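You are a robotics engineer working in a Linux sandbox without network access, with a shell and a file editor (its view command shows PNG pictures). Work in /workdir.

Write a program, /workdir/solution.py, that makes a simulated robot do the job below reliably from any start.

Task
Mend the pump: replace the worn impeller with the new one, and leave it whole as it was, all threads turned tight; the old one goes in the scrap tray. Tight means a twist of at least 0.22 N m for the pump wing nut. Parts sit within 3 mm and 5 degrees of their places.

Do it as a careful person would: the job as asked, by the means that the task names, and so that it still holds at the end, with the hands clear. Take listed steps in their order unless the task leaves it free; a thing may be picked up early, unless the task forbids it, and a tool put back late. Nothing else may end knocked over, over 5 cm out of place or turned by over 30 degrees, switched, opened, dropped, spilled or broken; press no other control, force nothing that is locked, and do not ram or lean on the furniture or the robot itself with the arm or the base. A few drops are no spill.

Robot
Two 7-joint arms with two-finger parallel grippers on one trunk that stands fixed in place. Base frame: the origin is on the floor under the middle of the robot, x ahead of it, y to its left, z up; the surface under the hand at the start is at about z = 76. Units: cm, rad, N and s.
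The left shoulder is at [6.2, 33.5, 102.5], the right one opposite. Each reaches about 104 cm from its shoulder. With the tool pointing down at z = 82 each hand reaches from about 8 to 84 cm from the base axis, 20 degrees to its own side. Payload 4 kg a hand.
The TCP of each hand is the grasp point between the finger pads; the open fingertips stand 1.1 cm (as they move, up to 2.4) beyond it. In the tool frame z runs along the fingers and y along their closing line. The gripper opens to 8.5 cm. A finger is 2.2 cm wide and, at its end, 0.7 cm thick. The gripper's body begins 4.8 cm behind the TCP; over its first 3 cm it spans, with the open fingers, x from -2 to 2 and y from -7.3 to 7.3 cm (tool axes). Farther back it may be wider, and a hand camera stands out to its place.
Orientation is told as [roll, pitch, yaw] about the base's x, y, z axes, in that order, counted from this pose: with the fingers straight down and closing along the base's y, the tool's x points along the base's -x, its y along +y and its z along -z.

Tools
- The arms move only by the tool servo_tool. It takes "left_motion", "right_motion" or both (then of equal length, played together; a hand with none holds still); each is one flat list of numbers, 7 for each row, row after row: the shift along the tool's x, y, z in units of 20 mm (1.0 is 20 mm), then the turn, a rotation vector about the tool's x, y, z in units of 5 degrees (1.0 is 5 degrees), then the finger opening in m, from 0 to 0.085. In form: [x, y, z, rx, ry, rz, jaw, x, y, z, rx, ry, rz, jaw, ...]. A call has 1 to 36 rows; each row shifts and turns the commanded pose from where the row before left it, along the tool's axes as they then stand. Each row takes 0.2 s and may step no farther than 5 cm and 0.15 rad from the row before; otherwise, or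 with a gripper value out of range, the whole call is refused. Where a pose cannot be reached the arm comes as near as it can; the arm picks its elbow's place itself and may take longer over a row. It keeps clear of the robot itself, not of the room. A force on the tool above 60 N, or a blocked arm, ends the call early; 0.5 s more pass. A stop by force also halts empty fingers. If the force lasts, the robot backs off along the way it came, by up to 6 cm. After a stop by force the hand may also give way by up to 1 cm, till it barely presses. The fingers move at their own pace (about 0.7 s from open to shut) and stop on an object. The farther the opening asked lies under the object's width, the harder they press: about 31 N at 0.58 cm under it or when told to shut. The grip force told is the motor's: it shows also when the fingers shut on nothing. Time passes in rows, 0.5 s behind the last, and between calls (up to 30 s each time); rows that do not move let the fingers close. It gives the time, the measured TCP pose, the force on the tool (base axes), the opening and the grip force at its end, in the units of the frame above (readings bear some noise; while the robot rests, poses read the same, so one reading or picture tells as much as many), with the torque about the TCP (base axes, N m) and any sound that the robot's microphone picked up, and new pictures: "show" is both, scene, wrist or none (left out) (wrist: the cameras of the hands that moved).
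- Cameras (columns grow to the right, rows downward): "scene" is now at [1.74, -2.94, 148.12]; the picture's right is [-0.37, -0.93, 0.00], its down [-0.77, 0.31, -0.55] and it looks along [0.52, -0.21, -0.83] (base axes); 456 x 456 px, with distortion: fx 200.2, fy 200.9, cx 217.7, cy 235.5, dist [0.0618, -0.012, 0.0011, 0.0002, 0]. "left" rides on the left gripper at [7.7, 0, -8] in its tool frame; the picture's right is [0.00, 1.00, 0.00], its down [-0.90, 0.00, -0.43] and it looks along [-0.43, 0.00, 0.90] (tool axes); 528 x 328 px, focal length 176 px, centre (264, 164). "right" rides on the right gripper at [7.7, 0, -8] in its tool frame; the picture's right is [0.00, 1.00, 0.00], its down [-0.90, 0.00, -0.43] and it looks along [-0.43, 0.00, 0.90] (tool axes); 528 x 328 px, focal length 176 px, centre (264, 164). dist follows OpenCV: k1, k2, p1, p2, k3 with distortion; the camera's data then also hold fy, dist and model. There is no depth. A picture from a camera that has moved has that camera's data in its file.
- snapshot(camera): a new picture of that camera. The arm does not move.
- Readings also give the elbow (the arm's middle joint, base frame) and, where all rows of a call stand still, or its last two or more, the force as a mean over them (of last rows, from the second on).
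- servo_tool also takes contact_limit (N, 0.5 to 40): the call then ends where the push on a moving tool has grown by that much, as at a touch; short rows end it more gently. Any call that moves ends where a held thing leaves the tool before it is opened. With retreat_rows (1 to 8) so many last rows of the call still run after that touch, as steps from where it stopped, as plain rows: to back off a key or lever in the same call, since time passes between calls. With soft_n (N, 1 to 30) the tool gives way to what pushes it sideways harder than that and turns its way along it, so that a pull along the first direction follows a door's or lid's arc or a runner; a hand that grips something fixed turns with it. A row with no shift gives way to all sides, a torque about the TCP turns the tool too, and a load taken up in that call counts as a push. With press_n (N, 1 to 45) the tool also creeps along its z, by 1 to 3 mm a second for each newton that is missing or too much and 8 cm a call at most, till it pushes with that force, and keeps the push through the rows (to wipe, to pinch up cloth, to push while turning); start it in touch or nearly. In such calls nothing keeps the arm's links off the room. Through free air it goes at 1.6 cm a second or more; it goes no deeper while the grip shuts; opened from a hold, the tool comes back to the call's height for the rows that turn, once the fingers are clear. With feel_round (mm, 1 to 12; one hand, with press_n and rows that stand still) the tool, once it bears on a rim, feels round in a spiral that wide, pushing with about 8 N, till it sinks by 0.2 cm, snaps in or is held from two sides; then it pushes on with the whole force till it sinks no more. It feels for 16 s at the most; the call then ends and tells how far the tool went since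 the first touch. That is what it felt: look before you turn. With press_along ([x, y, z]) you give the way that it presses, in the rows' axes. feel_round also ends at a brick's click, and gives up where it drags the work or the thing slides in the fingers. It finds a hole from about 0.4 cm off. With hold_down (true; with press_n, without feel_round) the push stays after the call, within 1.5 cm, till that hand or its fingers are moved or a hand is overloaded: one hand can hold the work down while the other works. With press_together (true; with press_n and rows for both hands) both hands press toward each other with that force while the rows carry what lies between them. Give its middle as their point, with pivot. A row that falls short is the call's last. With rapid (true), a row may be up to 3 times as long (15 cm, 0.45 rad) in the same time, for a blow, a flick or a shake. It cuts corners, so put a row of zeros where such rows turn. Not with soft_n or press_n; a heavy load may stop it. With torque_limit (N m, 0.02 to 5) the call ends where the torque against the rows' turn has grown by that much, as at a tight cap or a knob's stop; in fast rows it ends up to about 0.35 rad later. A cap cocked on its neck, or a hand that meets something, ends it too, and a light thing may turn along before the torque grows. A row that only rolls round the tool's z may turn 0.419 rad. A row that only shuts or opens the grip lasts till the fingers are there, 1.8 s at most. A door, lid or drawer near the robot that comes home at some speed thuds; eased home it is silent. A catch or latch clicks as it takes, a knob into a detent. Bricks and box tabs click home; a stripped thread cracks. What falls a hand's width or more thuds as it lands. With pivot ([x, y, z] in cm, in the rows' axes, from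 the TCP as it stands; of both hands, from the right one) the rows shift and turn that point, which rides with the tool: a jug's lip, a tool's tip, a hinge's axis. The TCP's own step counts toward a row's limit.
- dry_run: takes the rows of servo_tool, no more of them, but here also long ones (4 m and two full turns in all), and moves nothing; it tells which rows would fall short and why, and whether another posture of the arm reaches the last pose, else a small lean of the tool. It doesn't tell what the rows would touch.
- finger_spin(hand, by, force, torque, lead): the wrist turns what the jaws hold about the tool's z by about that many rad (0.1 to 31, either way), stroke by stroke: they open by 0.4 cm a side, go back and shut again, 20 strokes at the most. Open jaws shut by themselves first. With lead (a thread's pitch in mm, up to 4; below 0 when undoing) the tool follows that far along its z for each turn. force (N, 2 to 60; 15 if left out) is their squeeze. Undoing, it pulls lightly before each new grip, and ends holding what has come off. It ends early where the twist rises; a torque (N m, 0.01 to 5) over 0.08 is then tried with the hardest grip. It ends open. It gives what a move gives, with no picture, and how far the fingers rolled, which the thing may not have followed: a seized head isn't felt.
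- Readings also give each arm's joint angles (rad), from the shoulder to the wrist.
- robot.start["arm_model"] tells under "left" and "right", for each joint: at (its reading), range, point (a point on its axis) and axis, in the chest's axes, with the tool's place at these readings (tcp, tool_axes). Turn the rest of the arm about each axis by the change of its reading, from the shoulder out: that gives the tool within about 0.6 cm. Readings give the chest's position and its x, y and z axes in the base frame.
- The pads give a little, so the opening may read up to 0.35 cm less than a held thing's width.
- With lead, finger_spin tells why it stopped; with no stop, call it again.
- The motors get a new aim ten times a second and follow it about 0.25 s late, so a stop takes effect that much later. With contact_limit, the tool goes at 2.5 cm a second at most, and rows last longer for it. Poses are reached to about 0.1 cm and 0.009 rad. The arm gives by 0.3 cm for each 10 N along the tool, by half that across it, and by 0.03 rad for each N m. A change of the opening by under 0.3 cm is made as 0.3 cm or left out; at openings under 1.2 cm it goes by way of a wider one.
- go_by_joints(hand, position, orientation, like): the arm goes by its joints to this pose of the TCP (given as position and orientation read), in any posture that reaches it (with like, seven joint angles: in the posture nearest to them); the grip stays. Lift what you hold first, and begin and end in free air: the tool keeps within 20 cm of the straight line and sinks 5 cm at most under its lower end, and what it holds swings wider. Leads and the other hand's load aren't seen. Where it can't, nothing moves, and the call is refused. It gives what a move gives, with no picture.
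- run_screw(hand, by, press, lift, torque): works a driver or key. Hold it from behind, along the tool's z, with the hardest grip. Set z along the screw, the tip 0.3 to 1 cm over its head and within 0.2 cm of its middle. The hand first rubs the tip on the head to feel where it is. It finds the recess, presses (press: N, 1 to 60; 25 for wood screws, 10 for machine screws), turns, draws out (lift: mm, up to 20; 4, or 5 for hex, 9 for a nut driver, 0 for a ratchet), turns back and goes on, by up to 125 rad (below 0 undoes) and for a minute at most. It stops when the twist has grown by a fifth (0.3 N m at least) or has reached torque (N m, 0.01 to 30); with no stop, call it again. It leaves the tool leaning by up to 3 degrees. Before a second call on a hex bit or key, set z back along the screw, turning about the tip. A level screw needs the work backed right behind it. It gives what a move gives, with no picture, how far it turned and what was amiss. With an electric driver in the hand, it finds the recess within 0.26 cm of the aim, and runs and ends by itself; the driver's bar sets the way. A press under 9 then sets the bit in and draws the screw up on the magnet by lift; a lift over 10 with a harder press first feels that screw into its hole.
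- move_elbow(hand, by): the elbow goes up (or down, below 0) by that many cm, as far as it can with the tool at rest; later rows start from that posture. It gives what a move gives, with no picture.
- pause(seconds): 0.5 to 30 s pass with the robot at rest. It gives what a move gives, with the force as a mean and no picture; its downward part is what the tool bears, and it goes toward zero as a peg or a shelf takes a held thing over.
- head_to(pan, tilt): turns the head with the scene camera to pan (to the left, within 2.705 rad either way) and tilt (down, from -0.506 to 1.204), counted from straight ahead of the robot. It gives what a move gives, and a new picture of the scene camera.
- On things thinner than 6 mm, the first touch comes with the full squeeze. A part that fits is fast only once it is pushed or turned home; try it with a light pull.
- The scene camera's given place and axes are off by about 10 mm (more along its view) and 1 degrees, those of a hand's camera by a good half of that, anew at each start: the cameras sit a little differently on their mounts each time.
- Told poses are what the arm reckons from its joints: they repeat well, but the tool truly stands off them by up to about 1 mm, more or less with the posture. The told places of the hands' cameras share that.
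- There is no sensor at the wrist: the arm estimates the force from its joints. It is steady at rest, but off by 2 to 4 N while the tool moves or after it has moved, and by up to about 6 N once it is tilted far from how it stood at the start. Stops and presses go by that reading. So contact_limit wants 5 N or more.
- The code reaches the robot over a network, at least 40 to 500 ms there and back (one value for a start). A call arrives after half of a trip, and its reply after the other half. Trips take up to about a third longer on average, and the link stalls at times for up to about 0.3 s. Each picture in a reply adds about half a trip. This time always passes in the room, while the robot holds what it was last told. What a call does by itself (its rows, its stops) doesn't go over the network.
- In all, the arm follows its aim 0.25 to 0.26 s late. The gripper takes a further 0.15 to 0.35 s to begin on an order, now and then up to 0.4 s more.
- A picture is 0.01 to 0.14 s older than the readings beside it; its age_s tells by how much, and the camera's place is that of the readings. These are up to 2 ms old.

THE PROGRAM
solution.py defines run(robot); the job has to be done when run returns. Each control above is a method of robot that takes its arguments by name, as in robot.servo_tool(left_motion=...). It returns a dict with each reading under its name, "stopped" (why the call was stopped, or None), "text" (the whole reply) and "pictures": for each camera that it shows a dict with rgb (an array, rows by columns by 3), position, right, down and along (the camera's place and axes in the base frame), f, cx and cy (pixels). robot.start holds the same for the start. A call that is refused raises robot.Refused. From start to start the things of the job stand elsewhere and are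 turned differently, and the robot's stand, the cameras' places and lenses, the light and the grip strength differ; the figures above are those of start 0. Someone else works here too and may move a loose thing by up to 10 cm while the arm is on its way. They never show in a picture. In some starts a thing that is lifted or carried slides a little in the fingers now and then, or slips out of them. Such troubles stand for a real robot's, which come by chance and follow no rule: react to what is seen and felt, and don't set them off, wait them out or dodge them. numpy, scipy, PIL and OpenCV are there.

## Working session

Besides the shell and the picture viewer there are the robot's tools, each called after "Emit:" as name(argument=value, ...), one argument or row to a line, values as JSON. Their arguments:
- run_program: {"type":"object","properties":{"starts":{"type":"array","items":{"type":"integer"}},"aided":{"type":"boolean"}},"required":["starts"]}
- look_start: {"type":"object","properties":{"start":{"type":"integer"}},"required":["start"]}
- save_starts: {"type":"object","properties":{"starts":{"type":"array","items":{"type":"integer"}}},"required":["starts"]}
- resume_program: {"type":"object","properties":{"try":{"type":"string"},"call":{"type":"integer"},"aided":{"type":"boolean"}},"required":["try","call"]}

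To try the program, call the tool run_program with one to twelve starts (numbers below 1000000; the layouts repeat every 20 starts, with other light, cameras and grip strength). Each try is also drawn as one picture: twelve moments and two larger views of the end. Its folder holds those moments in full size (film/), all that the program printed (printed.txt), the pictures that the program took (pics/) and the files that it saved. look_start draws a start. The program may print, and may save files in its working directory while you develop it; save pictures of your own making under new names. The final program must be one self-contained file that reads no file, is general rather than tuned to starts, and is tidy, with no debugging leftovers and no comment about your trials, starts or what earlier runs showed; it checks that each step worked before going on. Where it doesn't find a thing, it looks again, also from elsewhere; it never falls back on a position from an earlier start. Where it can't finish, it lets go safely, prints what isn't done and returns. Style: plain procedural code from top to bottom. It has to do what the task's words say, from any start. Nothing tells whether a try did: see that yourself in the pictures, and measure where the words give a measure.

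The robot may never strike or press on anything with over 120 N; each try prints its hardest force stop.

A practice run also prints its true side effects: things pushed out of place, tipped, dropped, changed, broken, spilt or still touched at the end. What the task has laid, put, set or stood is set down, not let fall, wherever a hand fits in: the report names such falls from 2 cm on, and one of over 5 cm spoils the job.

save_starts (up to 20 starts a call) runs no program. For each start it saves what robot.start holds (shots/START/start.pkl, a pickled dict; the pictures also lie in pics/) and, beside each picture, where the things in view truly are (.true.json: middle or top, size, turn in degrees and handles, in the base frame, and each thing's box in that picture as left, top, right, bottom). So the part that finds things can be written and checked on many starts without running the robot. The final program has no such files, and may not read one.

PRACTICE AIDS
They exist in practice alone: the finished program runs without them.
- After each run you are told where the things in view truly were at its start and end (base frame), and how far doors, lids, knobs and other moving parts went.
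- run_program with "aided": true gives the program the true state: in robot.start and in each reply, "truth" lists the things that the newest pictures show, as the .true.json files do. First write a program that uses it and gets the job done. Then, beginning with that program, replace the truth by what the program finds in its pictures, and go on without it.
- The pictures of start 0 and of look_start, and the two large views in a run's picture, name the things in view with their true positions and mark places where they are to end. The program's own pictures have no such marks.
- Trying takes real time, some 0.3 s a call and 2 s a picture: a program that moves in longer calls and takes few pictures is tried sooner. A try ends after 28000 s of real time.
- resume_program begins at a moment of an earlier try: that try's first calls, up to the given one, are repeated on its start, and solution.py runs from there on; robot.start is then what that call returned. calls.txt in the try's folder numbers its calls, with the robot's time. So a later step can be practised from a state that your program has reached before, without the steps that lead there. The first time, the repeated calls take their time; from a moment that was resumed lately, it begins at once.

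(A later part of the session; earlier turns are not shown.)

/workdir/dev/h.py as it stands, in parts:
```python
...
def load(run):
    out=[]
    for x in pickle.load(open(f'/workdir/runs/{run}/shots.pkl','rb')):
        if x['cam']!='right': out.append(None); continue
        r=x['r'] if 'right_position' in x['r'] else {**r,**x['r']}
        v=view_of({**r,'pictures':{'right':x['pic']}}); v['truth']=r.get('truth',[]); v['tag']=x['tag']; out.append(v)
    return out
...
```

Emit:
run_program(
  starts=[4,6,9,12,15,18,11,2,7,13],
  aided=true,
)

```text
start 4: the program ran to its end; ended at 1147 s after 494 calls; force stops 0; side effects: none; picture: runs/024_start4/film.png
truly, at the start (base frame, cm): new impeller middle [54.4, -42.6, 77.4], turned 158.0 degrees; strainer cover middle [53.0, -17.5, 90.8], turned -90.0 degrees; pump wing nut middle [53.0, -10.7, 90.9], turned -90.0 degrees; pump wing nut middle [53.0, -24.3, 90.9], turned -90.0 degrees; scrap tray top [66.3, -33.9, 76.4], turned -88.0 degrees; plant label middle [74.2, 9.0, 122.8], turned -92.0 degrees; plant label middle [74.2, 12.0, 122.8], turned -87.0 degrees; labels drawer middle [75.6, 9.2, 123.9], slid to 0.0 (shut 0.0, open 11.2); pump leaflet middle [73.6, 6.5, 89.3], turned -90.0 degrees; spare sump pump middle [54.3, -17.5, 83.4], turned -90.0 degrees; zinnia drawer middle [75.6, 9.2, 130.1], slid to 0.0 (shut 0.0, open 11.2); can press ram middle [78.8, -25.0, 121.1], slid to -0.0 (shut 0.0, open 13.0)
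truly, at the end (base frame, cm): new impeller middle [52.9, -17.6, 88.7], turned 149.0 degrees; strainer cover middle [52.9, -17.6, 90.8], turned -91.0 degrees; pump wing nut middle [61.3, -12.9, 76.7], turned -38.0 degrees; pump wing nut middle [52.8, -24.4, 90.9], turned -81.0 degrees; worn impeller middle [65.9, -34.0, 77.8], turned 56.0 degrees; scrap tray top [66.3, -33.9, 76.4], turned -88.0 degrees; spare sump pump middle [54.2, -17.6, 83.4], turned -91.0 degrees; scrap tray middle [66.3, -33.9, 77.1], turned -88.0 degrees; can press ram middle [78.8, -25.0, 121.1], slid to -0.0 (shut 0.0, open 13.0); oily rag middle [58.0, 43.9, 76.7], its own corners [[45.7, 55.1, 76.5], [45.9, 34.3, 76.3], [69.6, 32.0, 76.3], [70.2, 55.7, 76.5]], 85% lying open; pump leaflet middle [73.6, 6.5, 89.3], turned -90.0 degrees
truly, parts that move: labels drawer slides from 0 (shut) to 112 (open) mm: 0 at the start, 0 to 0 on the way, 0 at the end; zinnia drawer slides from 0 (shut) to 112 (open) mm: 0 at the start, 0 to 0 on the way, 0 at the end; can press ram slides from 0 (shut) to 130 (open) mm: -0 at the start, -0 to -0 on the way, -0 at the end; boot dryer timer dial turns from 0 (shut) to 120 (open) degrees: 0 at the start, 0 to 0 on the way, 0 at the end
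Stopped: a step failed again and again. Not done: put on nut

start 6: the program ran to its end; ended at 1352 s after 580 calls; force stops 0; side effects: none; picture: runs/024_start6/film.png
truly, at the start (base frame, cm): new impeller middle [49.6, -42.3, 77.4], turned -62.0 degrees; strainer cover middle [53.0, -22.5, 90.8], turned -90.0 degrees; pump wing nut middle [53.0, -15.7, 90.9], turned -90.0 degrees; pump wing nut middle [53.0, -29.3, 90.9], turned -90.0 degrees; scrap tray top [68.0, -41.2, 76.4], turned -94.0 degrees; plant label middle [74.2, 4.0, 122.8], turned -92.0 degrees; plant label middle [74.2, 7.0, 122.8], turned -87.0 degrees; spare sump pump middle [54.3, -22.5, 83.4], turned -90.0 degrees; labels drawer middle [75.6, 4.2, 123.9], slid to 0.0 (shut 0.0, open 11.2); sunflower drawer middle [75.6, 14.7, 123.9], slid to 0.0 (shut 0.0, open 11.2); pump leaflet middle [73.6, 1.5, 89.3], turned -90.0 degrees; can press ram middle [78.8, -30.0, 121.1], slid to -0.0 (shut 0.0, open 13.0); dill drawer middle [75.6, 4.2, 136.3], slid to -0.0 (shut 0.0, open 11.2); basil drawer middle [75.6, 14.7, 136.3], slid to -0.0 (shut 0.0, open 11.2)
truly, at the end (base frame, cm): new impeller middle [53.0, -22.5, 88.7], turned -151.0 degrees; strainer cover middle [53.0, -22.4, 90.8], turned -91.0 degrees; pump wing nut middle [53.1, -15.7, 90.9], turned -59.0 degrees; pump wing nut middle [52.9, -29.3, 90.9], turned 121.0 degrees; worn impeller middle [67.6, -41.4, 77.8], turned 178.0 degrees; scrap tray top [68.0, -41.2, 76.4], turned -94.0 degrees; spare sump pump middle [54.3, -22.5, 83.4], turned -91.0 degrees; can press ram middle [78.8, -30.0, 121.1], slid to -0.0 (shut 0.0, open 13.0); scrap tray middle [68.0, -41.2, 77.1], turned -94.0 degrees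; oily rag middle [58.0, 38.9, 76.7], its own corners [[45.7, 50.1, 76.5], [45.9, 29.3, 76.3], [69.6, 27.0, 76.3], [70.2, 50.7, 76.5]], 85% lying open; marigold drawer middle [75.6, 25.2, 123.9], slid to 0.0 (shut 0.0, open 11.2); pump leaflet middle [73.6, 1.5, 89.3], turned -90.0 degrees; seed tin middle [73.3, 16.0, 123.4], turned -87.0 degrees; plant label middle [74.2, 4.0, 122.8], turned -92.0 degrees
truly, parts that move: labels drawer slides from 0 (shut) to 112 (open) mm: 0 at the start, 0 to 0 on the way, 0 at the end; sunflower drawer slides from 0 (shut) to 112 (open) mm: 0 at the start, 0 to 0 on the way, 0 at the end; can press ram slides from 0 (shut) to 130 (open) mm: -0 at the start, -0 to -0 on the way, -0 at the end; dill drawer slides from 0 (shut) to 112 (open) mm: -0 at the start, -0 to -0 on the way, -0 at the end; basil drawer slides from 0 (shut) to 112 (open) mm: -0 at the start, -0 to -0 on the way, -0 at the end; boot dryer timer dial turns from 0 (shut) to 120 (open) degrees: 0 at the start, 0 to 0 on the way, 0 at the end; marigold drawer slides from 0 (shut) to 112 (open) mm: 0 at the start, 0 to 0 on the way, 0 at the end
The pump is mended.

start 9: the program ran to its end; ended at 1849 s after 923 calls; force stops 0; side effects: wj pu pump was pushed out of place; picture: runs/024_start9/film.png
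truly, at the start (base frame, cm): new impeller middle [37.6, -20.8, 77.4], turned 116.0 degrees; strainer cover middle [53.0, -17.5, 90.8], turned -90.0 degrees; pump wing nut middle [53.0, -10.7, 90.9], turned -90.0 degrees; pump wing nut middle [53.0, -24.3, 90.9], turned -90.0 degrees; scrap tray top [52.8, -38.9, 76.4], turned -115.0 degrees; spare sump pump middle [54.3, -17.5, 83.4], turned -90.0 degrees; labels drawer middle [75.6, 9.2, 123.9], slid to 0.0 (shut 0.0, open 11.2); pump leaflet middle [74.0, 5.8, 89.3], turned -90.0 degrees; zinnia drawer middle [75.6, 9.2, 130.1], slid to 0.0 (shut 0.0, open 11.2); can press ram middle [78.8, -25.0, 121.1], slid to -0.0 (shut 0.0, open 13.0); sunflower drawer middle [75.6, 19.7, 123.9], slid to 0.0 (shut 0.0, open 11.2); seed tin middle [73.3, 10.5, 135.8], turned -87.0 degrees; dill drawer middle [75.6, 9.2, 136.3], slid to -0.0 (shut 0.0, open 11.2); seed tin middle [73.3, 21.0, 129.6], turned -88.0 degrees; aster drawer middle [75.6, 19.7, 130.1], slid to -0.0 (shut 0.0, open 11.2); scrap tray middle [52.8, -38.9, 77.1], turned -115.0 degrees
truly, at the end (base frame, cm): new impeller middle [56.1, -23.5, 88.7], turned -178.0 degrees; strainer cover middle [56.1, -22.9, 90.8], turned 177.0 degrees; pump wing nut middle [44.0, -31.5, 76.9], turned 180.0 degrees; pump wing nut middle [46.5, -6.5, 76.9], turned 180.0 degrees; worn impeller middle [52.9, -38.8, 77.8], turned -120.0 degrees; scrap tray top [52.8, -38.9, 76.4], turned -115.0 degrees; spare sump pump middle [56.1, -24.8, 83.4], turned -177.0 degrees; scrap tray middle [52.8, -38.9, 77.1], turned -115.0 degrees; can press ram middle [78.8, -25.0, 121.1], slid to -0.0 (shut 0.0, open 13.0); oily rag middle [58.0, 43.9, 76.7], its own corners [[45.7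, 55.1, 76.5], [45.9, 34.3, 76.3], [69.6, 32.0, 76.3], [70.2, 55.7, 76.5]], 85% lying open; seed tin middle [73.3, 21.0, 123.4], turned -87.0 degrees; pump leaflet middle [74.0, 5.8, 89.3], turned -90.0 degrees; seed tin middle [73.3, 21.0, 129.6], turned -88.0 degrees; sunflower drawer middle [75.6, 19.7, 123.9], slid to 0.0 (shut 0.0, open 11.2)
truly, parts that move: labels drawer slides from 0 (shut) to 112 (open) mm: 0 at the start, 0 to 0 on the way, 0 at the end; zinnia drawer slides from 0 (shut) to 112 (open) mm: 0 at the start, 0 to 0 on the way, 0 at the end; can press ram slides from 0 (shut) to 130 (open) mm: -0 at the start, -0 to -0 on the way, -0 at the end; sunflower drawer slides from 0 (shut) to 112 (open) mm: 0 at the start, 0 to 0 on the way, 0 at the end; dill drawer slides from 0 (shut) to 112 (open) mm: -0 at the start, -0 to -0 on the way, -0 at the end; aster drawer slides from 0 (shut) to 112 (open) mm: -0 at the start, -0 to -0 on the way, -0 at the end; boot dryer timer dial turns from 0 (shut) to 120 (open) degrees: 0 at the start, 0 to 0 on the way, 0 at the end
Stopped: a step failed again and again. Not done: put on nut, put on nut

start 12: the program ran to its end; ended at 1434 s after 683 calls; force stops 0; side effects: none; picture: runs/024_start12/film.png
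truly, at the start (base frame, cm): new impeller middle [48.3, -39.0, 77.4], turned -74.0 degrees; strainer cover middle [53.0, -17.5, 90.8], turned -90.0 degrees; pump wing nut middle [53.0, -10.7, 90.9], turned -90.0 degrees; pump wing nut middle [53.0, -24.3, 90.9], turned -90.0 degrees; scrap tray top [63.7, -37.0, 76.4], turned 77.0 degrees; plant label middle [74.2, 9.0, 122.8], turned -92.0 degrees; labels drawer middle [75.6, 9.2, 123.9], slid to 0.0 (shut 0.0, open 11.2); spare sump pump middle [54.3, -17.5, 83.4], turned -90.0 degrees; pump leaflet middle [73.6, 6.5, 89.3], turned -90.0 degrees; seed tin middle [73.3, 10.6, 135.8], turned -87.0 degrees; can press ram middle [78.8, -25.0, 121.1], slid to -0.0 (shut 0.0, open 13.0); seed tin middle [73.3, 21.1, 129.6], turned -88.0 degrees; dill drawer middle [75.6, 9.2, 136.3], slid to -0.0 (shut 0.0, open 11.2); aster drawer middle [75.6, 19.7, 130.1], slid to -0.0 (shut 0.0, open 11.2); seed tin middle [73.3, 21.1, 135.8], turned -91.0 degrees; seed tin middle [73.3, 31.6, 123.4], turned -91.0 degrees
truly, at the end (base frame, cm): 
truly, parts that move: labels drawer slides from 0 (shut) to 112 (open) mm: 0 at the start, 0 to 0 on the way, 0 at the end; can press ram slides from 0 (shut) to 130 (open) mm: -0 at the start, -0 to -0 on the way, -0 at the end; dill drawer slides from 0 (shut) to 112 (open) mm: -0 at the start, -0 to -0 on the way, -0 at the end; aster drawer slides from 0 (shut) to 112 (open) mm: -0 at the start, -0 to -0 on the way, -0 at the end; poppy drawer slides from 0 (shut) to 112 (open) mm: -0 at the start, -0 to -0 on the way, -0 at the end; marigold drawer slides from 0 (shut) to 112 (open) mm: 0 at the start, 0 to 0 on the way, 0 at the end; onion drawer slides from 0 (shut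) to 112 (open) mm: -0 at the start, -0 to -0 on the way, -0 at the end; boot dryer timer dial turns from 0 (shut) to 120 (open) degrees: 0 at the start, 0 to 0 on the way, 0 at the end
The pump is mended.

start 15: the program ran to its end; ended at 1650 s after 697 calls; force stops 0; side effects: none; picture: runs/024_start15/film.png
truly, at the start (base frame, cm): new impeller middle [54.8, -33.7, 77.4], turned 110.0 degrees; strainer cover middle [53.0, -17.5, 90.8], turned -90.0 degrees; pump wing nut middle [53.0, -10.7, 90.9], turned -90.0 degrees; pump wing nut middle [53.0, -24.3, 90.9], turned -90.0 degrees; scrap tray top [72.4, -32.2, 76.4], turned -94.0 degrees; plant label middle [74.2, 9.0, 122.8], turned -92.0 degrees; plant label middle [74.2, 12.0, 122.8], turned -87.0 degrees; labels drawer middle [75.6, 9.2, 123.9], slid to 0.0 (shut 0.0, open 11.2); seed tin middle [73.3, 10.5, 129.6], turned -90.0 degrees; zinnia drawer middle [75.6, 9.2, 130.1], slid to 0.0 (shut 0.0, open 11.2); seed tin middle [73.3, 21.0, 123.4], turned -87.0 degrees; sunflower drawer middle [75.6, 19.7, 123.9], slid to 0.0 (shut 0.0, open 11.2); dill drawer middle [75.6, 9.2, 136.3], slid to -0.0 (shut 0.0, open 11.2); seed tin middle [73.3, 21.0, 129.6], turned -88.0 degrees; spare sump pump middle [54.3, -17.5, 83.4], turned -90.0 degrees; aster drawer middle [75.6, 19.7, 130.1], slid to -0.0 (shut 0.0, open 11.2)
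truly, at the end (base frame, cm): new impeller middle [53.0, -17.4, 88.7], turned -150.0 degrees; strainer cover middle [53.1, -17.4, 90.8], turned -90.0 degrees; pump wing nut middle [53.1, -10.7, 90.9], turned 90.0 degrees; pump wing nut middle [53.0, -24.3, 90.9], turned 115.0 degrees; worn impeller middle [71.8, -32.3, 77.8], turned 149.0 degrees; scrap tray top [72.4, -32.2, 76.4], turned -94.0 degrees; spare sump pump middle [54.3, -17.5, 83.4], turned -90.0 degrees; can press ram middle [78.8, -25.0, 121.1], slid to -0.0 (shut 0.0, open 13.0); scrap tray middle [72.4, -32.2, 77.1], turned -94.0 degrees; marigold drawer middle [75.6, 30.2, 123.9], slid to 0.0 (shut 0.0, open 11.2); oily rag middle [58.0, 43.9, 76.7], its own corners [[45.7, 55.1, 76.5], [45.9, 34.3, 76.3], [69.6, 32.0, 76.3], [70.2, 55.7, 76.5]], 85% lying open; seed tin middle [73.3, 21.0, 123.4], turned -87.0 degrees; seed tin middle [73.3, 21.0, 129.6], turned -88.0 degrees; pump leaflet middle [74.4, 7.3, 89.3], turned -90.0 degrees; sunflower drawer middle [75.6, 19.7, 123.9], slid to 0.0 (shut 0.0, open 11.2); plant label middle [74.2, 9.0, 122.8], turned -92.0 degrees
truly, parts that move: labels drawer slides from 0 (shut) to 112 (open) mm: 0 at the start, 0 to 0 on the way, 0 at the end; zinnia drawer slides from 0 (shut) to 112 (open) mm: 0 at the start, 0 to 0 on the way, 0 at the end; sunflower drawer slides from 0 (shut) to 112 (open) mm: 0 at the start, 0 to 0 on the way, 0 at the end; dill drawer slides from 0 (shut) to 112 (open) mm: -0 at the start, -0 to -0 on the way, -0 at the end; aster drawer slides from 0 (shut) to 112 (open) mm: -0 at the start, -0 to -0 on the way, -0 at the end; marigold drawer slides from 0 (shut) to 112 (open) mm: 0 at the start, 0 to 0 on the way, 0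 at the end; can press ram slides from 0 (shut) to 130 (open) mm: -0 at the start, -0 to -0 on the way, -0 at the end; boot dryer timer dial turns from 0 (shut) to 120 (open) degrees: 0 at the start, 0 to 0 on the way, 0 at the end
The pump is mended.

start 18: the program ran to its end; ended at 1415 s after 579 calls; force stops 0; side effects: none; picture: runs/024_start18/film.png
truly, at the start (base frame, cm): new impeller middle [47.3, -34.7, 77.4], turned -87.0 degrees; strainer cover middle [53.0, -17.5, 90.8], turned -90.0 degrees; pump wing nut middle [53.0, -10.7, 90.9], turned -90.0 degrees; pump wing nut middle [53.0, -24.3, 90.9], turned -90.0 degrees; scrap tray top [62.6, -37.5, 76.4], turned -56.0 degrees; plant label middle [74.2, 12.0, 122.8], turned -87.0 degrees; labels drawer middle [75.6, 9.2, 123.9], slid to 0.0 (shut 0.0, open 11.2); pump leaflet middle [73.6, 6.1, 89.3], turned -91.0 degrees; zinnia drawer middle [75.6, 9.2, 130.1], slid to 0.0 (shut 0.0, open 11.2); sunflower drawer middle [75.6, 19.7, 123.9], slid to 0.0 (shut 0.0, open 11.2); spare sump pump middle [54.3, -17.5, 83.4], turned -90.0 degrees; dill drawer middle [75.6, 9.2, 136.3], slid to -0.0 (shut 0.0, open 11.2); seed tin middle [73.3, 21.0, 135.8], turned -91.0 degrees; can press ram middle [78.8, -25.0, 121.1], slid to -0.0 (shut 0.0, open 13.0); basil drawer middle [75.6, 19.7, 136.3], slid to -0.0 (shut 0.0, open 11.2); seed tin middle [73.3, 31.5, 129.6], turned -92.0 degrees
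truly, at the end (base frame, cm): new impeller middle [53.0, -17.5, 88.7], turned -89.0 degrees; strainer cover middle [53.1, -17.4, 90.8], turned -90.0 degrees; pump wing nut middle [53.0, -10.7, 90.9], turned -68.0 degrees; pump wing nut middle [53.1, -24.3, 90.9], turned -53.0 degrees; worn impeller middle [62.4, -37.2, 77.8], turned 155.0 degrees; scrap tray top [62.6, -37.5, 76.4], turned -56.0 degrees; spare sump pump middle [54.3, -17.5, 83.4], turned -90.0 degrees; scrap tray middle [62.6, -37.5, 77.1], turned -56.0 degrees; can press ram middle [78.8, -25.0, 121.1], slid to -0.0 (shut 0.0, open 13.0); seed tin middle [73.3, 42.0, 123.4], turned -92.0 degrees; seed tin middle [73.3, 31.5, 123.4], turned -91.0 degrees; poppy drawer middle [75.6, 40.7, 123.9], slid to -0.0 (shut 0.0, open 11.2); seed tin middle [73.3, 31.5, 129.6], turned -92.0 degrees; marigold drawer middle [75.6, 30.2, 123.9], slid to 0.0 (shut 0.0, open 11.2); oily rag middle [58.0, 43.9, 76.7], its own corners [[45.7, 55.1, 76.5], [45.9, 34.3, 76.3], [69.6, 32.0, 76.3], [70.2, 55.7, 76.5]], 85% lying open; seed tin middle [73.3, 21.0, 123.4], turned -87.0 degrees
truly, parts that move: labels drawer slides from 0 (shut) to 112 (open) mm: 0 at the start, 0 to 0 on the way, 0 at the end; zinnia drawer slides from 0 (shut) to 112 (open) mm: 0 at the start, 0 to 0 on the way, 0 at the end; sunflower drawer slides from 0 (shut) to 112 (open) mm: 0 at the start, 0 to 0 on the way, 0 at the end; dill drawer slides from 0 (shut) to 112 (open) mm: -0 at the start, -0 to -0 on the way, -0 at the end; can press ram slides from 0 (shut) to 130 (open) mm: -0 at the start, -0 to -0 on the way, -0 at the end; basil drawer slides from 0 (shut) to 112 (open) mm: -0 at the start, -0 to -0 on the way, -0 at the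 end; onion drawer slides from 0 (shut) to 112 (open) mm: -0 at the start, -0 to -0 on the way, -0 at the end; boot dryer timer dial turns from 0 (shut) to 120 (open) degrees: 0 at the start, 0 to 0 on the way, 0 at the end
The pump is mended.

start 11: the program ran to its end; ended at 658 s after 306 calls; force stops 0; side effects: none; picture: runs/024_start11/film.png
truly, at the start (base frame, cm): new impeller middle [39.6, -21.7, 77.4], turned -60.0 degrees; strainer cover middle [53.0, -17.5, 90.8], turned -90.0 degrees; pump wing nut middle [53.0, -10.7, 90.9], turned -90.0 degrees; pump wing nut middle [53.0, -24.3, 90.9], turned -90.0 degrees; scrap tray top [73.3, -27.8, 76.4], turned -90.0 degrees; spare sump pump middle [54.3, -17.5, 83.4], turned -90.0 degrees; labels drawer middle [75.6, 9.2, 123.9], slid to 0.0 (shut 0.0, open 11.2); pump leaflet middle [73.6, 6.5, 89.3], turned -90.0 degrees; zinnia drawer middle [75.6, 9.2, 130.1], slid to 0.0 (shut 0.0, open 11.2); sunflower drawer middle [75.6, 19.7, 123.9], slid to 0.0 (shut 0.0, open 11.2); can press ram middle [78.8, -25.0, 121.1], slid to -0.0 (shut 0.0, open 13.0); seed tin middle [73.3, 10.6, 135.8], turned -87.0 degrees; seed tin middle [73.3, 21.1, 129.6], turned -88.0 degrees; dill drawer middle [75.6, 9.2, 136.3], slid to -0.0 (shut 0.0, open 11.2); aster drawer middle [75.6, 19.7, 130.1], slid to -0.0 (shut 0.0, open 11.2); seed tin middle [73.3, 21.1, 135.8], turned -91.0 degrees
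truly, at the end (base frame, cm): 
truly, parts that move: labels drawer slides from 0 (shut) to 112 (open) mm: 0 at the start, 0 to 0 on the way, 0 at the end; zinnia drawer slides from 0 (shut) to 112 (open) mm: 0 at the start, 0 to 0 on the way, 0 at the end; sunflower drawer slides from 0 (shut) to 112 (open) mm: 0 at the start, 0 to 0 on the way, 0 at the end; can press ram slides from 0 (shut) to 130 (open) mm: -0 at the start, -0 to -0 on the way, -0 at the end; dill drawer slides from 0 (shut) to 112 (open) mm: -0 at the start, -0 to -0 on the way, -0 at the end; aster drawer slides from 0 (shut) to 112 (open) mm: -0 at the start, -0 to -0 on the way, -0 at the end; poppy drawer slides from 0 (shut) to 112 (open) mm: -0 at the start, -0 to -0 on the way, -0 at the end; marigold drawer slides from 0 (shut) to 112 (open) mm: 0 at the start, 0 to 0 on the way, 0 at the end
Stopped: a step failed again and again. Not done: take off cover, scrap worn impeller, put in new impeller, put on cover, put on nut, put on nut

start 2: the program ran to its end; ended at 1176 s after 495 calls; force stops 0; side effects: none; picture: runs/024_start2/film.png
truly, at the start (base frame, cm): new impeller middle [38.8, -35.6, 77.4], turned 56.0 degrees; strainer cover middle [53.0, -27.5, 90.8], turned -90.0 degrees; pump wing nut middle [53.0, -20.7, 90.9], turned -90.0 degrees; pump wing nut middle [53.0, -34.3, 90.9], turned -90.0 degrees; scrap tray top [54.2, -48.6, 76.4], turned -93.0 degrees; labels drawer middle [75.6, -0.8, 123.9], slid to 0.0 (shut 0.0, open 11.2); seed tin middle [73.3, 11.0, 123.4], turned -87.0 degrees; sunflower drawer middle [75.6, 9.7, 123.9], slid to 0.0 (shut 0.0, open 11.2); seed tin middle [73.3, 0.5, 129.6], turned -90.0 degrees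; pump leaflet middle [73.8, -4.8, 89.3], turned -91.0 degrees; zinnia drawer middle [75.6, -0.8, 130.1], slid to 0.0 (shut 0.0, open 11.2); aster drawer middle [75.6, 9.7, 130.1], slid to -0.0 (shut 0.0, open 11.2); dill drawer middle [75.6, -0.8, 136.3], slid to -0.0 (shut 0.0, open 11.2); spare sump pump middle [54.3, -27.5, 83.4], turned -90.0 degrees; scrap tray middle [54.2, -48.6, 77.1], turned -93.0 degrees; can press ram middle [78.8, -35.0, 121.1], slid to -0.0 (shut 0.0, open 13.0)
truly, at the end (base frame, cm): new impeller middle [53.0, -27.5, 88.7], turned 90.0 degrees; strainer cover middle [53.0, -27.5, 90.8], turned -89.0 degrees; pump wing nut middle [53.0, -20.7, 90.9], turned -68.0 degrees; pump wing nut middle [53.0, -34.3, 90.9], turned -58.0 degrees; worn impeller middle [54.1, -48.5, 77.8], turned -121.0 degrees; scrap tray top [54.2, -48.6, 76.4], turned -93.0 degrees; spare sump pump middle [54.3, -27.5, 83.4], turned -90.0 degrees; scrap tray middle [54.2, -48.6, 77.1], turned -93.0 degrees; can press ram middle [78.8, -35.0, 121.1], slid to -0.0 (shut 0.0, open 13.0); oily rag middle [58.0, 33.9, 76.7], its own corners [[45.7, 45.1, 76.5], [45.9, 24.3, 76.3], [69.6, 22.0, 76.3], [70.2, 45.7, 76.5]], 85% lying open; pump leaflet middle [73.8, -4.8, 89.3], turned -91.0 degrees; plant label middle [74.2, -1.0, 122.8], turned -92.0 degrees
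truly, parts that move: labels drawer slides from 0 (shut) to 112 (open) mm: 0 at the start, 0 to 0 on the way, 0 at the end; sunflower drawer slides from 0 (shut) to 112 (open) mm: 0 at the start, 0 to 0 on the way, 0 at the end; zinnia drawer slides from 0 (shut) to 112 (open) mm: 0 at the start, 0 to 0 on the way, 0 at the end; aster drawer slides from 0 (shut) to 112 (open) mm: -0 at the start, -0 to -0 on the way, -0 at the end; dill drawer slides from 0 (shut) to 112 (open) mm: -0 at the start, -0 to -0 on the way, -0 at the end; can press ram slides from 0 (shut) to 130 (open) mm: -0 at the start, -0 to -0 on the way, -0 at the end
The pump is mended.

start 7: the program ran to its end; ended at 1623 s after 761 calls; force stops 0; side effects: none; picture: runs/024_start7/film.png
truly, at the start (base frame, cm): new impeller middle [47.0, -2.9, 77.4], turned 24.0 degrees; strainer cover middle [53.0, -17.5, 90.8], turned -90.0 degrees; pump wing nut middle [53.0, -10.7, 90.9], turned -90.0 degrees; pump wing nut middle [53.0, -24.3, 90.9], turned -90.0 degrees; scrap tray top [55.0, -39.2, 76.4], turned -115.0 degrees; labels drawer middle [75.6, 9.2, 123.9], slid to 0.0 (shut 0.0, open 11.2); seed tin middle [73.3, 21.0, 123.4], turned -87.0 degrees; zinnia drawer middle [75.6, 9.2, 130.1], slid to 0.0 (shut 0.0, open 11.2); sunflower drawer middle [75.6, 19.7, 123.9], slid to 0.0 (shut 0.0, open 11.2); can press ram middle [78.8, -25.0, 121.1], slid to -0.0 (shut 0.0, open 13.0); spare sump pump middle [54.3, -17.5, 83.4], turned -90.0 degrees
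truly, at the end (base frame, cm): new impeller middle [53.0, -17.6, 88.7], turned -30.0 degrees; strainer cover middle [53.0, -17.5, 90.8], turned -90.0 degrees; pump wing nut middle [53.0, -10.7, 90.9], turned -74.0 degrees; pump wing nut middle [53.0, -24.3, 90.9], turned 116.0 degrees; worn impeller middle [54.9, -39.1, 77.8], turned -120.0 degrees; scrap tray top [55.0, -39.2, 76.4], turned -115.0 degrees; spare sump pump middle [54.3, -17.5, 83.4], turned -90.0 degrees; scrap tray middle [55.0, -39.2, 77.1], turned -115.0 degrees; can press ram middle [78.8, -25.0, 121.1], slid to -0.0 (shut 0.0, open 13.0); marigold drawer middle [75.6, 30.2, 123.9], slid to 0.0 (shut 0.0, open 11.2); oily rag middle [58.0, 43.9, 76.7], its own corners [[45.7, 55.1, 76.5], [45.9, 34.3, 76.3], [69.6, 32.0, 76.3], [70.2, 55.7, 76.5]], 85% lying open; seed tin middle [73.3, 21.0, 123.4], turned -87.0 degrees; pump leaflet middle [73.7, 5.2, 89.3], turned -88.0 degrees; seed tin middle [73.3, 21.0, 129.6], turned -88.0 degrees; sunflower drawer middle [75.6, 19.7, 123.9], slid to 0.0 (shut 0.0, open 11.2); plant label middle [74.2, 9.0, 122.8], turned -92.0 degrees
truly, parts that move: labels drawer slides from 0 (shut) to 112 (open) mm: 0 at the start, 0 to 0 on the way, 0 at the end; zinnia drawer slides from 0 (shut) to 112 (open) mm: 0 at the start, 0 to 0 on the way, 0 at the end; sunflower drawer slides from 0 (shut) to 112 (open) mm: 0 at the start, 0 to 0 on the way, 0 at the end; can press ram slides from 0 (shut) to 130 (open) mm: -0 at the start, -0 to -0 on the way, -0 at the end; marigold drawer slides from 0 (shut) to 112 (open) mm: 0 at the start, 0 to 0 on the way, 0 at the end; boot dryer timer dial turns from 0 (shut) to 120 (open) degrees: 0 at the start, 0 to 0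 on the way, 0 at the end
The pump is mended.

start 13: the program ran to its end; ended at 1353 s after 626 calls; force stops 0; side effects: none; picture: runs/024_start13/film.png
truly, at the start (base frame, cm): new impeller middle [42.1, -39.5, 77.4], turned 138.0 degrees; strainer cover middle [53.0, -17.5, 90.8], turned -90.0 degrees; pump wing nut middle [53.0, -10.7, 90.9], turned -90.0 degrees; pump wing nut middle [53.0, -24.3, 90.9], turned -90.0 degrees; scrap tray top [71.2, -28.9, 76.4], turned -69.0 degrees; spare sump pump middle [54.3, -17.5, 83.4], turned -90.0 degrees; pump leaflet middle [73.7, 3.6, 89.3], turned -91.0 degrees; zinnia drawer middle [75.6, 9.2, 130.1], slid to 0.0 (shut 0.0, open 11.2); can press ram middle [78.8, -25.0, 121.1], slid to -0.0 (shut 0.0, open 13.0); seed tin middle [73.3, 21.0, 123.4], turned -87.0 degrees; sunflower drawer middle [75.6, 19.7, 123.9], slid to 0.0 (shut 0.0, open 11.2); seed tin middle [73.3, 10.5, 135.8], turned -87.0 degrees; dill drawer middle [75.6, 9.2, 136.3], slid to -0.0 (shut 0.0, open 11.2); seed tin middle [73.3, 21.0, 129.6], turned -88.0 degrees; aster drawer middle [75.6, 19.7, 130.1], slid to -0.0 (shut 0.0, open 11.2); seed tin middle [73.3, 21.0, 135.8], turned -91.0 degrees
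truly, at the end (base frame, cm): new impeller middle [53.0, -17.6, 88.7], turned -30.0 degrees; strainer cover middle [53.0, -17.6, 90.8], turned -91.0 degrees; pump wing nut middle [53.0, -10.8, 90.9], turned -64.0 degrees; pump wing nut middle [53.0, -24.4, 90.9], turned 122.0 degrees; worn impeller middle [70.6, -28.5, 77.8], turned -119.0 degrees; scrap tray top [71.2, -28.9, 76.4], turned -69.0 degrees; spare sump pump middle [54.3, -17.6, 83.4], turned -90.0 degrees; can press ram middle [78.8, -25.0, 121.1], slid to -0.0 (shut 0.0, open 13.0); scrap tray middle [71.2, -28.9, 77.1], turned -69.0 degrees; seed tin middle [73.3, 31.5, 123.4], turned -91.0 degrees; seed tin middle [73.3, 31.5, 129.6], turned -92.0 degrees; marigold drawer middle [75.6, 30.2, 123.9], slid to 0.0 (shut 0.0, open 11.2); oily rag middle [58.0, 43.9, 76.7], its own corners [[45.7, 55.1, 76.5], [45.9, 34.3, 76.3], [69.6, 32.0, 76.3], [70.2, 55.7, 76.5]], 85% lying open; pump leaflet middle [73.7, 3.6, 89.3], turned -91.0 degrees; seed tin middle [73.3, 21.0, 123.4], turned -87.0 degrees; onion drawer middle [75.6, 30.2, 130.1], slid to -0.0 (shut 0.0, open 11.2)
truly, parts that move: zinnia drawer slides from 0 (shut) to 112 (open) mm: 0 at the start, 0 to 0 on the way, 0 at the end; can press ram slides from 0 (shut) to 130 (open) mm: -0 at the start, -0 to -0 on the way, -0 at the end; sunflower drawer slides from 0 (shut) to 112 (open) mm: 0 at the start, 0 to 0 on the way, 0 at the end; dill drawer slides from 0 (shut) to 112 (open) mm: -0 at the start, -0 to -0 on the way, -0 at the end; aster drawer slides from 0 (shut) to 112 (open) mm: -0 at the start, -0 to -0 on the way, -0 at the end; marigold drawer slides from 0 (shut) to 112 (open) mm: 0 at the start, 0 to 0 on the way, 0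 at the end; onion drawer slides from 0 (shut) to 112 (open) mm: -0 at the start, -0 to -0 on the way, -0 at the end
The pump is mended.
```

```bash
cd /workdir
for s in 4 9 11; do echo == $s; grep -E 'MISHAP|TRUTH|seat |start |open |free after' runs/024_start$s/log.txt | cut -c1-150 | sed 's/stopped in row/row/; s/(right hand)//'; done
```

```text
== 4
220 free after 12
411 free after 12
423 MISHAP take_off_nut FORCED second wing nut at [-2.  16.1 10. ] [51.06, -1.53, 84.97] 2.81
440 TRUTH [([-2.2, 16.0, 0.9], -176.0, 0), ([-2.1, -16.0, 0.9], 179.0, 0)]
600 seat new impeller 0 0.16
663 seat cover 0 0.03
723 start 0 0.18 [-0.16 -0.    2.6 ]
886   open 11 0.42 -0.18
927 MISHAP put_on_nut the fingers do not get round the second wing nut [51.05, -1.65, 82.58] 3.0
973 MISHAP put_on_nut FORCED second wing nut at [ 5.7  9.5 14.1] [58.61, -8.14, 97.0] 2.93
986 TRUTH [([8.3, 4.8, 0.7], -38.0, 90), ([-0.2, -6.7, 14.9], -81.0, 0)]
1006 MISHAP put_on_nut a pose was out of reach [63.53, -9.03, 96.91] 4.8
1025 MISHAP put_on_nut a pose was out of reach [63.8, -8.86, 96.99] 4.8
1043 MISHAP put_on_nut a pose was out of reach [63.67, -9.04, 96.94] 4.8
1062 MISHAP put_on_nut a pose was out of reach [63.68, -8.9, 97.04] 4.8
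1081 MISHAP put_on_nut a pose was out of reach [63.49, -9.27, 96.99] 4.8
1099 MISHAP put_on_nut a pose was out of reach [63.57, -9.3, 97.04] 4.8
1120 MISHAP put_on_nut a pose was out of reach [63.66, -9.12, 97.02] 4.8
1138 MISHAP put_on_nut a pose was out of reach [63.52, -9.14, 96.89] 4.8
== 9
201 free after 12
374 free after 12
527 MISHAP put_in_new_impeller FORCED new impeller at [-11.6  -2.4  21. ] [44.07, -19.45, 97.02] 3.74
539 TRUTH [([-12.3, -2.6, 1.4], 99.0, 0)]
592 seat new impeller 0 0.14
646 seat cover 0 0.03
688 MISHAP put_on_nut row 1 : the held thing left the tool; the comma [44.53, -31.03, 82.6] 0.0
739 MISHAP put_on_nut FORCED first wing nut at [ 0.1 -6.7 20.1] [53.1, -24.38, 95.21] 2.81
756 TRUTH [([-1.9, 16.1, 0.9], 180.0, 0), ([-0.0, -4.5, 14.7], 14.0, 90)]
789 MISHAP put_on_nut row 5 : the held thing left the tool; the comma [52.48, -19.22, 95.98] 0.0
841 MISHAP put_on_nut row 8 : the held thing left the tool; the comma [52.89, -15.95, 99.41] 0.0
969 MISHAP put_on_nut FORCED first wing nut at [-0.6 -3.  21. ] [52.51, -23.15, 96.91] 2.81
983 TRUTH [([-0.6, -1.2, 17.8], -68.0, 6), ([-15.9, -14.3, 0.6], 176.0, 90)]
1014 MISHAP put_on_nut the fingers do not get round the first wing nut [52.21, -18.59, 95.31] 2.96
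1116 start 0 0.2 [0.   0.   2.68]
1139 start 1 0.08 [-0.14  0.    2.68]
1169 start 2 -0.43 [-0.1  -0.    2.68]
1179 start 3 -0.42 [-0.1  -0.    2.68]
1198 start 4 -0.41 [-0.35 -0.    2.68]
1205 start 5 -0.5 [-0.32 -0.    2.68]
1206 MISHAP put_on_nut the nut does not catch its thread [51.25, -24.22, 94.33] 1.29
1278 start 0 -0.45 [0.07 0.   2.62]
1286 start 1 -0.47 [0.05 0.   2.62]
1308 start 2 -0.09 [0.03 0.   2.62]
1334 start 3 -0.49 [0.04 0.   2.62]
1355 start 4 -0.46 [0.04 0.   2.62]
1365 start 5 0.06 [0.03 0.   2.62]
1377 MISHAP put_on_nut the nut does not catch its thread [51.66, -24.26, 94.98] 1.29
1497 start 0 -0.49 [-0.01  0.    2.56]
1507 start 1 -0.59 [-0.03 -0.    2.56]
1526 start 2 -0.16 [-0.01 -0.    2.56]
1552 start 3 0.18 [-0.01 -0.    2.56]
1582 start 4 -0.41 [-0.01 -0.    2.56]
1590 start 5 -0.2 [-0.01 -0.    2.56]
1604 MISHAP put_on_nut the nut does not catch its thread [50.15, -23.97, 94.68] 1.33
1683 start 0 -0.17 [ 0.01 -0.    2.68]
1709 start 1 -0.2 [ 0.01 -0.    2.68]
1739 start 2 -0.33 [-0.17 -0.01  2.68]
1761 start 3 -0.2 [-0.12 -0.01  2.68]
1791 start 4 -0.07 [-0.1  -0.01  2.68]
1817 start 5 -0.39 [-0.4  -0.01  2.68]
1818 MISHAP put_on_nut the nut does not catch its thread [49.59, -23.88, 94.34] 1.29
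== 11
196 free after 12
363 free after 12
411 MISHAP take_off_cover row 6 : the held thing left the tool; the comma [51.71, -0.69, 97.05] 0.0
438 MISHAP take_off_cover the fingers do not get round the cover [50.0, 4.39, 84.76] 6.92
463 MISHAP take_off_cover the fingers do not get round the cover [49.96, 4.44, 84.48] 6.92
487 MISHAP take_off_cover the fingers do not get round the cover [49.91, 4.63, 84.45] 6.92
512 MISHAP take_off_cover the fingers do not get round the cover [49.77, 4.2, 84.77] 6.92
535 MISHAP take_off_cover the fingers do not get round the cover [49.76, 4.31, 84.48] 6.92
556 MISHAP take_off_cover the fingers do not get round the cover [50.06, 3.58, 85.0] 6.92
579 MISHAP take_off_cover the fingers do not get round the cover [49.67, 4.2, 84.74] 6.92
603 MISHAP take_off_cover the fingers do not get round the cover [49.96, 4.63, 84.53] 6.92
650 MISHAP take_off_cover the fingers do not get round the cover [50.12, 2.87, 84.78] 6.92
```

```bash
cd /workdir; awk '$1+0>=411 && $1+0<=463 || /^      c/' runs/024_start11/log.txt | awk '/MISHAP/{n++} n==1||n==2' | cut -c1-170; python3 - <<'E'
import pickle
S=pickle.load(open('runs/024_start11/shots.pkl','rb'))
for k in (15,16,17):
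    print(k,[(t['name'][:9],t['centre'],t['yaw'],t['tilt']) for t in S[k]['r']['truth'] if 'centre' in t and ('cover' in t['name'] or 'nut' in t['name'])])
E
echo; grep -v '^      c' runs/024_start9/log.txt | awk '$1>=739 && $1<=1140' | cut -c1-120
```

```text
411 MISHAP take_off_cover stopped in row 6 (right hand): the held thing left the tool; the comma [51.71, -0.69, 97.05] 0.0
      c187 t412 [51.73, -0.72, 97.03] [0.002, -0.002, 3.138] F[ 2 -2  0] T-0.05 w0.0 q[ 0.6 -0.1 -0.7]  
      c188 t414 [51.73, -0.72, 97.04] [0.002, -0.002, 3.138] F[ 1 -2  0] T-0.05 w1.4 q[ 0.6 -0.1 -0.7]  
      c189 t420 [47.93, -22.51, 103.99] [0.0, 0.003, -1.576] F[ 1  0 -1] T-0.06 w1.4 q[-0.1 -0.5  1.2]  
      c190 t422 [47.93, -22.51, 104.0] [0.0, 0.003, -1.567] F[ 1  0 -1] T-0.12 w8.52 q[-0.1 -0.5  1.2]  
      c191 t424 [51.96, -0.88, 97.93] [-0.002, -0.002, -1.498] F[ 1 -2 -1] T0.02 w8.52 q[ 0.4 -0.5  0.8]  
      c192 t426 [51.86, -0.72, 97.94] [-0.002, -0.002, -1.498] F[ 2 -2 -1] T-0.06 w8.52 q[ 0.4 -0.5  0.8]  
426    spot #15 cover [51.73 -0.72 76.  ] 0.0 0.0 q0.00
      c193 t428 [51.71, -0.71, 107.96] [0.002, 0.002, -1.567] F[ 0 -2 -1] T-0.01 w8.52 q[ 0.4 -0.5  0.8]  
      c194 t428 [51.68, -0.8, 107.99] [0.002, 0.002, -1.567] F[ 0 -3  0] T-0.09 w8.52 q[ 0.4 -0.5  0.8]  
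428    spot #16 cover [49.9   3.82 77.77] -41.4 4.7 q0.56
      c196 t431 [50.13, 4.43, 97.0] [0.002, -0.003, -2.3] F[ 1 -2  0] T-0.03 w6.92 q[ 0.6 -0.3  0. ]  
      c197 t437 [50.0, 4.39, 84.69] [0.037, -0.071, -2.299] F[ 0 -2  1] T0.01 w6.92 q[ 0.6 -0.3 -0. ]  
      c198 t438 [50.0, 4.39, 84.76] [0.037, -0.07, -2.299] F[ 0 -2  1] T0.0 w6.92 q[ 0.6 -0.3 -0. ]  
438    spot #17 cover [49.9   3.82 77.77] -41.4 4.7 q0.00
438 MISHAP take_off_cover the fingers do not get round the cover [50.0, 4.39, 84.76] 6.92
      c199 t439 [50.03, 4.88, 90.8] [0.038, -0.071, -2.3] F[ 1 -1 -1] T-0.06 w6.92 q[ 0.6 -0.3 -0. ]  
      c200 t440 [50.09, 4.89, 96.93] [0.005, -0.001, -2.297] F[ 0 -2 -1] T0.0 w6.92 q[ 0.6 -0.3  0. ]  
      c201 t444 [48.02, -22.56, 103.99] [0.0, 0.003, -1.573] F[ 2 -1  0] T-0.16 w6.92 q[-0.1 -0.5  1.2]  
      c202 t446 [48.03, -22.55, 103.99] [0.0, 0.003, -1.573] F[ 2 -1  0] T-0.16 w8.52 q[-0.1 -0.5  1.2]  
      c203 t449 [49.84, 3.72, 97.98] [0.0, 0.002, -1.423] F[ 2  0 -1] T-0.12 w8.52 q[ 0.5 -0.5  0.8]  
      c204 t450 [49.76, 3.88, 98.01] [0.0, 0.0, -1.423] F[ 2 -1  0] T0.0 w8.52 q[ 0.5 -0.5  0.8]  
450    spot #18 cover [49.9   3.82 76.  ] -41.4 0.0 q0.00
      c205 t452 [49.9, 3.83, 107.99] [0.001, 0.0, -1.573] F[ 0 -2  0] T-0.03 w8.52 q[ 0.5 -0.5  0.7]  
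      c206 t453 [49.91, 3.84, 107.9] [0.001, 0.0, -1.571] F[ 0 -2  0] T-0.03 w8.52 q[ 0.5 -0.5  0.7]  
453    spot #19 cover [49.88  3.74 77.44] -41.4 5.6 q0.50
      c208 t456 [50.08, 4.34, 96.97] [0.0, -0.003, -2.3] F[ 1 -2  0] T0.0 w6.92 q[ 0.6 -0.3  0. ]  
      c209 t462 [49.96, 4.43, 84.44] [0.051, -0.08, -2.297] F[ 0 -2  0] T-0.04 w6.92 q[ 0.6 -0.3 -0.1]  
      c210 t463 [49.96, 4.44, 84.48] [0.051, -0.08, -2.297] F[ 0 -2 -1] T-0.04 w6.92 q[ 0.6 -0.3 -0.1]  
463    spot #20 cover [49.88  3.74 77.44] -41.4 5.6 q0.00
15 []
16 []
17 []

739 MISHAP put_on_nut FORCED first wing nut at [ 0.1 -6.7 20.1] [53.1, -24.38, 95.21] 2.81
756 TRUTH [([-1.9, 16.1, 0.9], 180.0, 0), ([-0.0, -4.5, 14.7], 14.0, 90)]
756    spot #45 cover [ 53.01 -17.6   89.48] -90.0 0.1 q0.94
763    spot #46 first wing nut [ 53.34 -23.08  91.  ] -169.7 118.0 q0.56
769    spot #47 first wing nut [ 53.17 -22.88  91.01] -169.9 118.0 q0.52
789 MISHAP put_on_nut stopped in row 5 (right hand): the held thing left the tool; the comma [52.48, -19.22, 95.98] 0.0
804    spot #48 cover [ 53.02 -17.52  89.49] -89.9 0.1 q0.93
810    spot #49 first wing nut [ 53.02 -17.52  90.  ] -89.9 0.0 q0.00
817    spot #50 first wing nut [ 52.91 -21.54  90.99] -177.5 118.0 q0.62
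820    spot #51 first wing nut [ 52.84 -21.58  90.99] 179.2 118.0 q0.57
841 MISHAP put_on_nut stopped in row 8 (right hand): the held thing left the tool; the comma [52.89, -15.95, 99.41] 0.0
854    spot #52 cover [ 52.7  -17.65  90.19] -92.7 6.2 q0.89
860    spot #53 first wing nut [ 52.7  -17.65  90.  ] -92.7 0.0 q0.00
867    spot #54 first wing nut [ 52.7  -17.65  90.  ] -92.7 0.0 q0.00
873    spot #55 first wing nut [ 52.87 -15.96  76.  ] 0.0 0.0 q0.00
875    spot #56 first wing nut [50.99 -1.54 76.  ] -1.7 0.0 q0.65
887    spot #57 first wing nut [51.11 -1.53 75.99] 1.8 0.0 q0.55
916    spot #58 first wing nut [50.65  4.97 75.99] -25.5 0.0 q0.91
928    spot #59 first wing nut [51.05  4.75 77.78] -25.4 180.0 q0.30
939    spot #60 first wing nut [50.53  5.24 75.89] -25.9 1.5 q0.56
950    spot #61 first wing nut [50.57  4.99 75.89] -24.8 1.4 q0.46
962    held #62 first wing nut [50.43  4.91 79.92] -24.4 2.0 q0.68
969 MISHAP put_on_nut FORCED first wing nut at [-0.6 -3.  21. ] [52.51, -23.15, 96.91] 2.81
983 TRUTH [([-0.6, -1.2, 17.8], -68.0, 6), ([-15.9, -14.3, 0.6], 176.0, 90)]
983    spot #63 cover [ 52.72 -17.63  90.18] -92.8 6.1 q0.80
990    spot #64 first wing nut [ 52.04 -21.97  89.99] -63.1 0.0 q0.56
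998    spot #65 first wing nut [ 52.19 -18.58  92.12] -66.5 0.0 q0.81
1014 MISHAP put_on_nut the fingers do not get round the first wing nut [52.21, -18.59, 95.31] 2.96
1026    spot #66 cover [ 52.66 -17.59  90.17] -93.1 7.1 q0.79
1034    spot #67 first wing nut [ 51.83 -19.52  92.11] -68.7 0.0 q0.58
1041    spot #68 first wing nut [ 51.97 -18.47  92.12] -66.1 0.0 q0.66
1083    spot #69 first wing nut [ 43.72 -31.2   76.  ] -179.8 0.1 q0.73
1094    spot #70 first wing nut [ 43.61 -31.11  76.  ] -2.1 0.0 q0.78
1104    held #71 first wing nut [ 43.52 -31.09  79.99] -2.5 0.7 q0.57
1112    held #72 first wing nut [ 52.25 -24.38  91.89] 152.0 0.6 q0.57
1116    held #73 first wing nut [ 52.32 -24.39  90.8 ] 150.6 0.2 q0.62
1116 start 0 0.2 [0.   0.   2.68]
1124  pull 0.06 0.7
1125  pull 0.26 0.1
1126  pull 0.43 0.9
1127  pull 0.54 1.2
1135    held #74 first wing nut [ 52.43 -24.46  91.74] 152.0 0.9 q0.60
1139    held #75 first wing nut [ 52.21 -24.35  90.68] 151.4 1.0 q0.65
1139 start 1 0.08 [-0.14  0.    2.68]
```

```bash
cd /workdir; python3 - <<'E'
import pickle, numpy as np, cv2
def crop(S,k,c,h=90,f=2.2):
    a=S[k]['pic']['rgb']; x,y=c
    a=a[max(0,y-h):max(0,y-h)+2*h, x-h:x+h]
    return cv2.resize(a,None,fx=f,fy=f,interpolation=cv2.INTER_CUBIC)
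A=pickle.load(open('runs/024_start11/shots.pkl','rb')); B=pickle.load(open('runs/024_start9/shots.pkl','rb'))
r1=np.concatenate([crop(A,k,(264,150)) for k in (15,16,17)],1)
r2=np.concatenate([crop(B,k,(264,150)) for k in (47,51,52)],1)
cv2.imwrite('dev/a.png',np.concatenate([r1,r2],0)[...,::-1])
print(A[16]['r']['truth'][:0], [ (t['name'],t.get('centre'),t.get('yaw'),t.get('tilt')) for t in A[16]['r']['truth']][:6])
E
awk '/spot #51/,/spot #52/' runs/024_start9/log.txt | cut -c1-150 | head -12;  awk '/spot #47/,/spot #48/' runs/024_start9/log.txt | cut -c1-150 | head -10
```

```text
[] []
820    spot #51 first wing nut [ 52.84 -21.58  90.99] 179.2 118.0 q0.57
      c387 t827 [52.97, -15.96, 99.41] [0.005, -0.522, -1.59] F[-2 -1  2] T-0.04 w4.81 q[ 0.4 -0.4  0.8]  
      c388 t828 [52.91, -15.9, 99.5] [0.005, -0.52, -1.588] F[-2  0  2] T0.05 w4.81 q[ 0.4 -0.4  0.8]  
      c389 t830 [52.79, -18.01, 95.95] [-0.005, -0.518, -1.585] F[-1  1  3] T0.25 w4.81 q[ 0.4 -0.4  0.7]  
      c390 t831 [52.85, -17.91, 95.94] [-0.005, -0.516, -1.585] F[0 1 1] T0.1 w4.81 q[ 0.4 -0.4  0.7]  
      c391 t832 [52.86, -17.93, 95.95] [-0.002, -0.528, -1.579] F[-1  0  1] T0.01 w4.81 q[ 0.4 -0.4  0.7]  
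      c392 t833 [52.94, -18.02, 96.03] [0.004, -0.517, -1.593] F[0 0 2] T-0.09 w4.81 q[ 0.4 -0.4  0.7]  
      c393 t833 [52.78, -17.86, 95.96] [-0.007, -0.516, -1.574] F[-1  1  2] T0.14 w4.81 q[ 0.4 -0.4  0.7]  
      c394 t834 [52.97, -17.93, 95.98] [0.005, -0.522, -1.592] F[-1  1  1] T0.07 w4.81 q[ 0.4 -0.4  0.7]  
      c395 t837 [52.82, -19.93, 92.55] [-0.002, -0.52, -1.583] F[-1  0  3] T0.11 w4.81 q[ 0.3 -0.4  0.7]  
      c396 t838 [52.95, -20.29, 92.81] [0.003, -0.525, -1.592] F[-1 -4  6] T0.01 w3.48 q[ 0.3 -0.4  0.7]  
      c397 t841 [52.89, -15.95, 99.41] [-0.003, -0.524, -1.581] F[-2  1  2] T0.2 w0.0 q[ 0.4 -0.4  0.8] stopped in row 8 (right hand): the held thing 
769    spot #47 first wing nut [ 53.17 -22.88  91.01] -169.9 118.0 q0.52
      c361 t777 [52.17, -17.31, 99.5] [-0.003, -0.52, -1.391] F[1 0 2] T-0.18 w4.85 q[ 0.4 -0.4  0.9]  
      c362 t777 [52.17, -17.31, 99.43] [-0.002, -0.52, -1.395] F[0 0 3] T-0.2 w4.85 q[ 0.4 -0.4  0.9]  
      c363 t780 [52.55, -19.32, 96.0] [0.005, -0.527, -1.398] F[-2  0  2] T0.16 w4.85 q[ 0.3 -0.4  0.8]  
      c364 t781 [52.55, -19.3, 96.0] [0.005, -0.525, -1.398] F[-2  0  2] T0.16 w4.85 q[ 0.3 -0.4  0.8]  
      c365 t781 [52.53, -19.3, 95.98] [-0.002, -0.52, -1.386] F[-2 -1  2] T0.19 w4.85 q[ 0.3 -0.4  0.8]  
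      c366 t782 [52.51, -19.27, 96.04] [0.003, -0.513, -1.398] F[-1  0  2] T0.14 w4.85 q[ 0.3 -0.4  0.8]  
      c367 t783 [52.52, -19.21, 95.93] [-0.002, -0.52, -1.394] F[-1  0  1] T0.17 w4.85 q[ 0.3 -0.4  0.8]  
      c368 t784 [52.61, -19.29, 96.05] [-0.002, -0.52, -1.394] F[-1 -1  1] T0.08 w4.85 q[ 0.3 -0.4  0.8]  
      c369 t786 [52.82, -21.24, 92.45] [0.005, -0.527, -1.398] F[-1  0  2] T0.1 w4.85 q[ 0.3 -0.4  0.8]  
```

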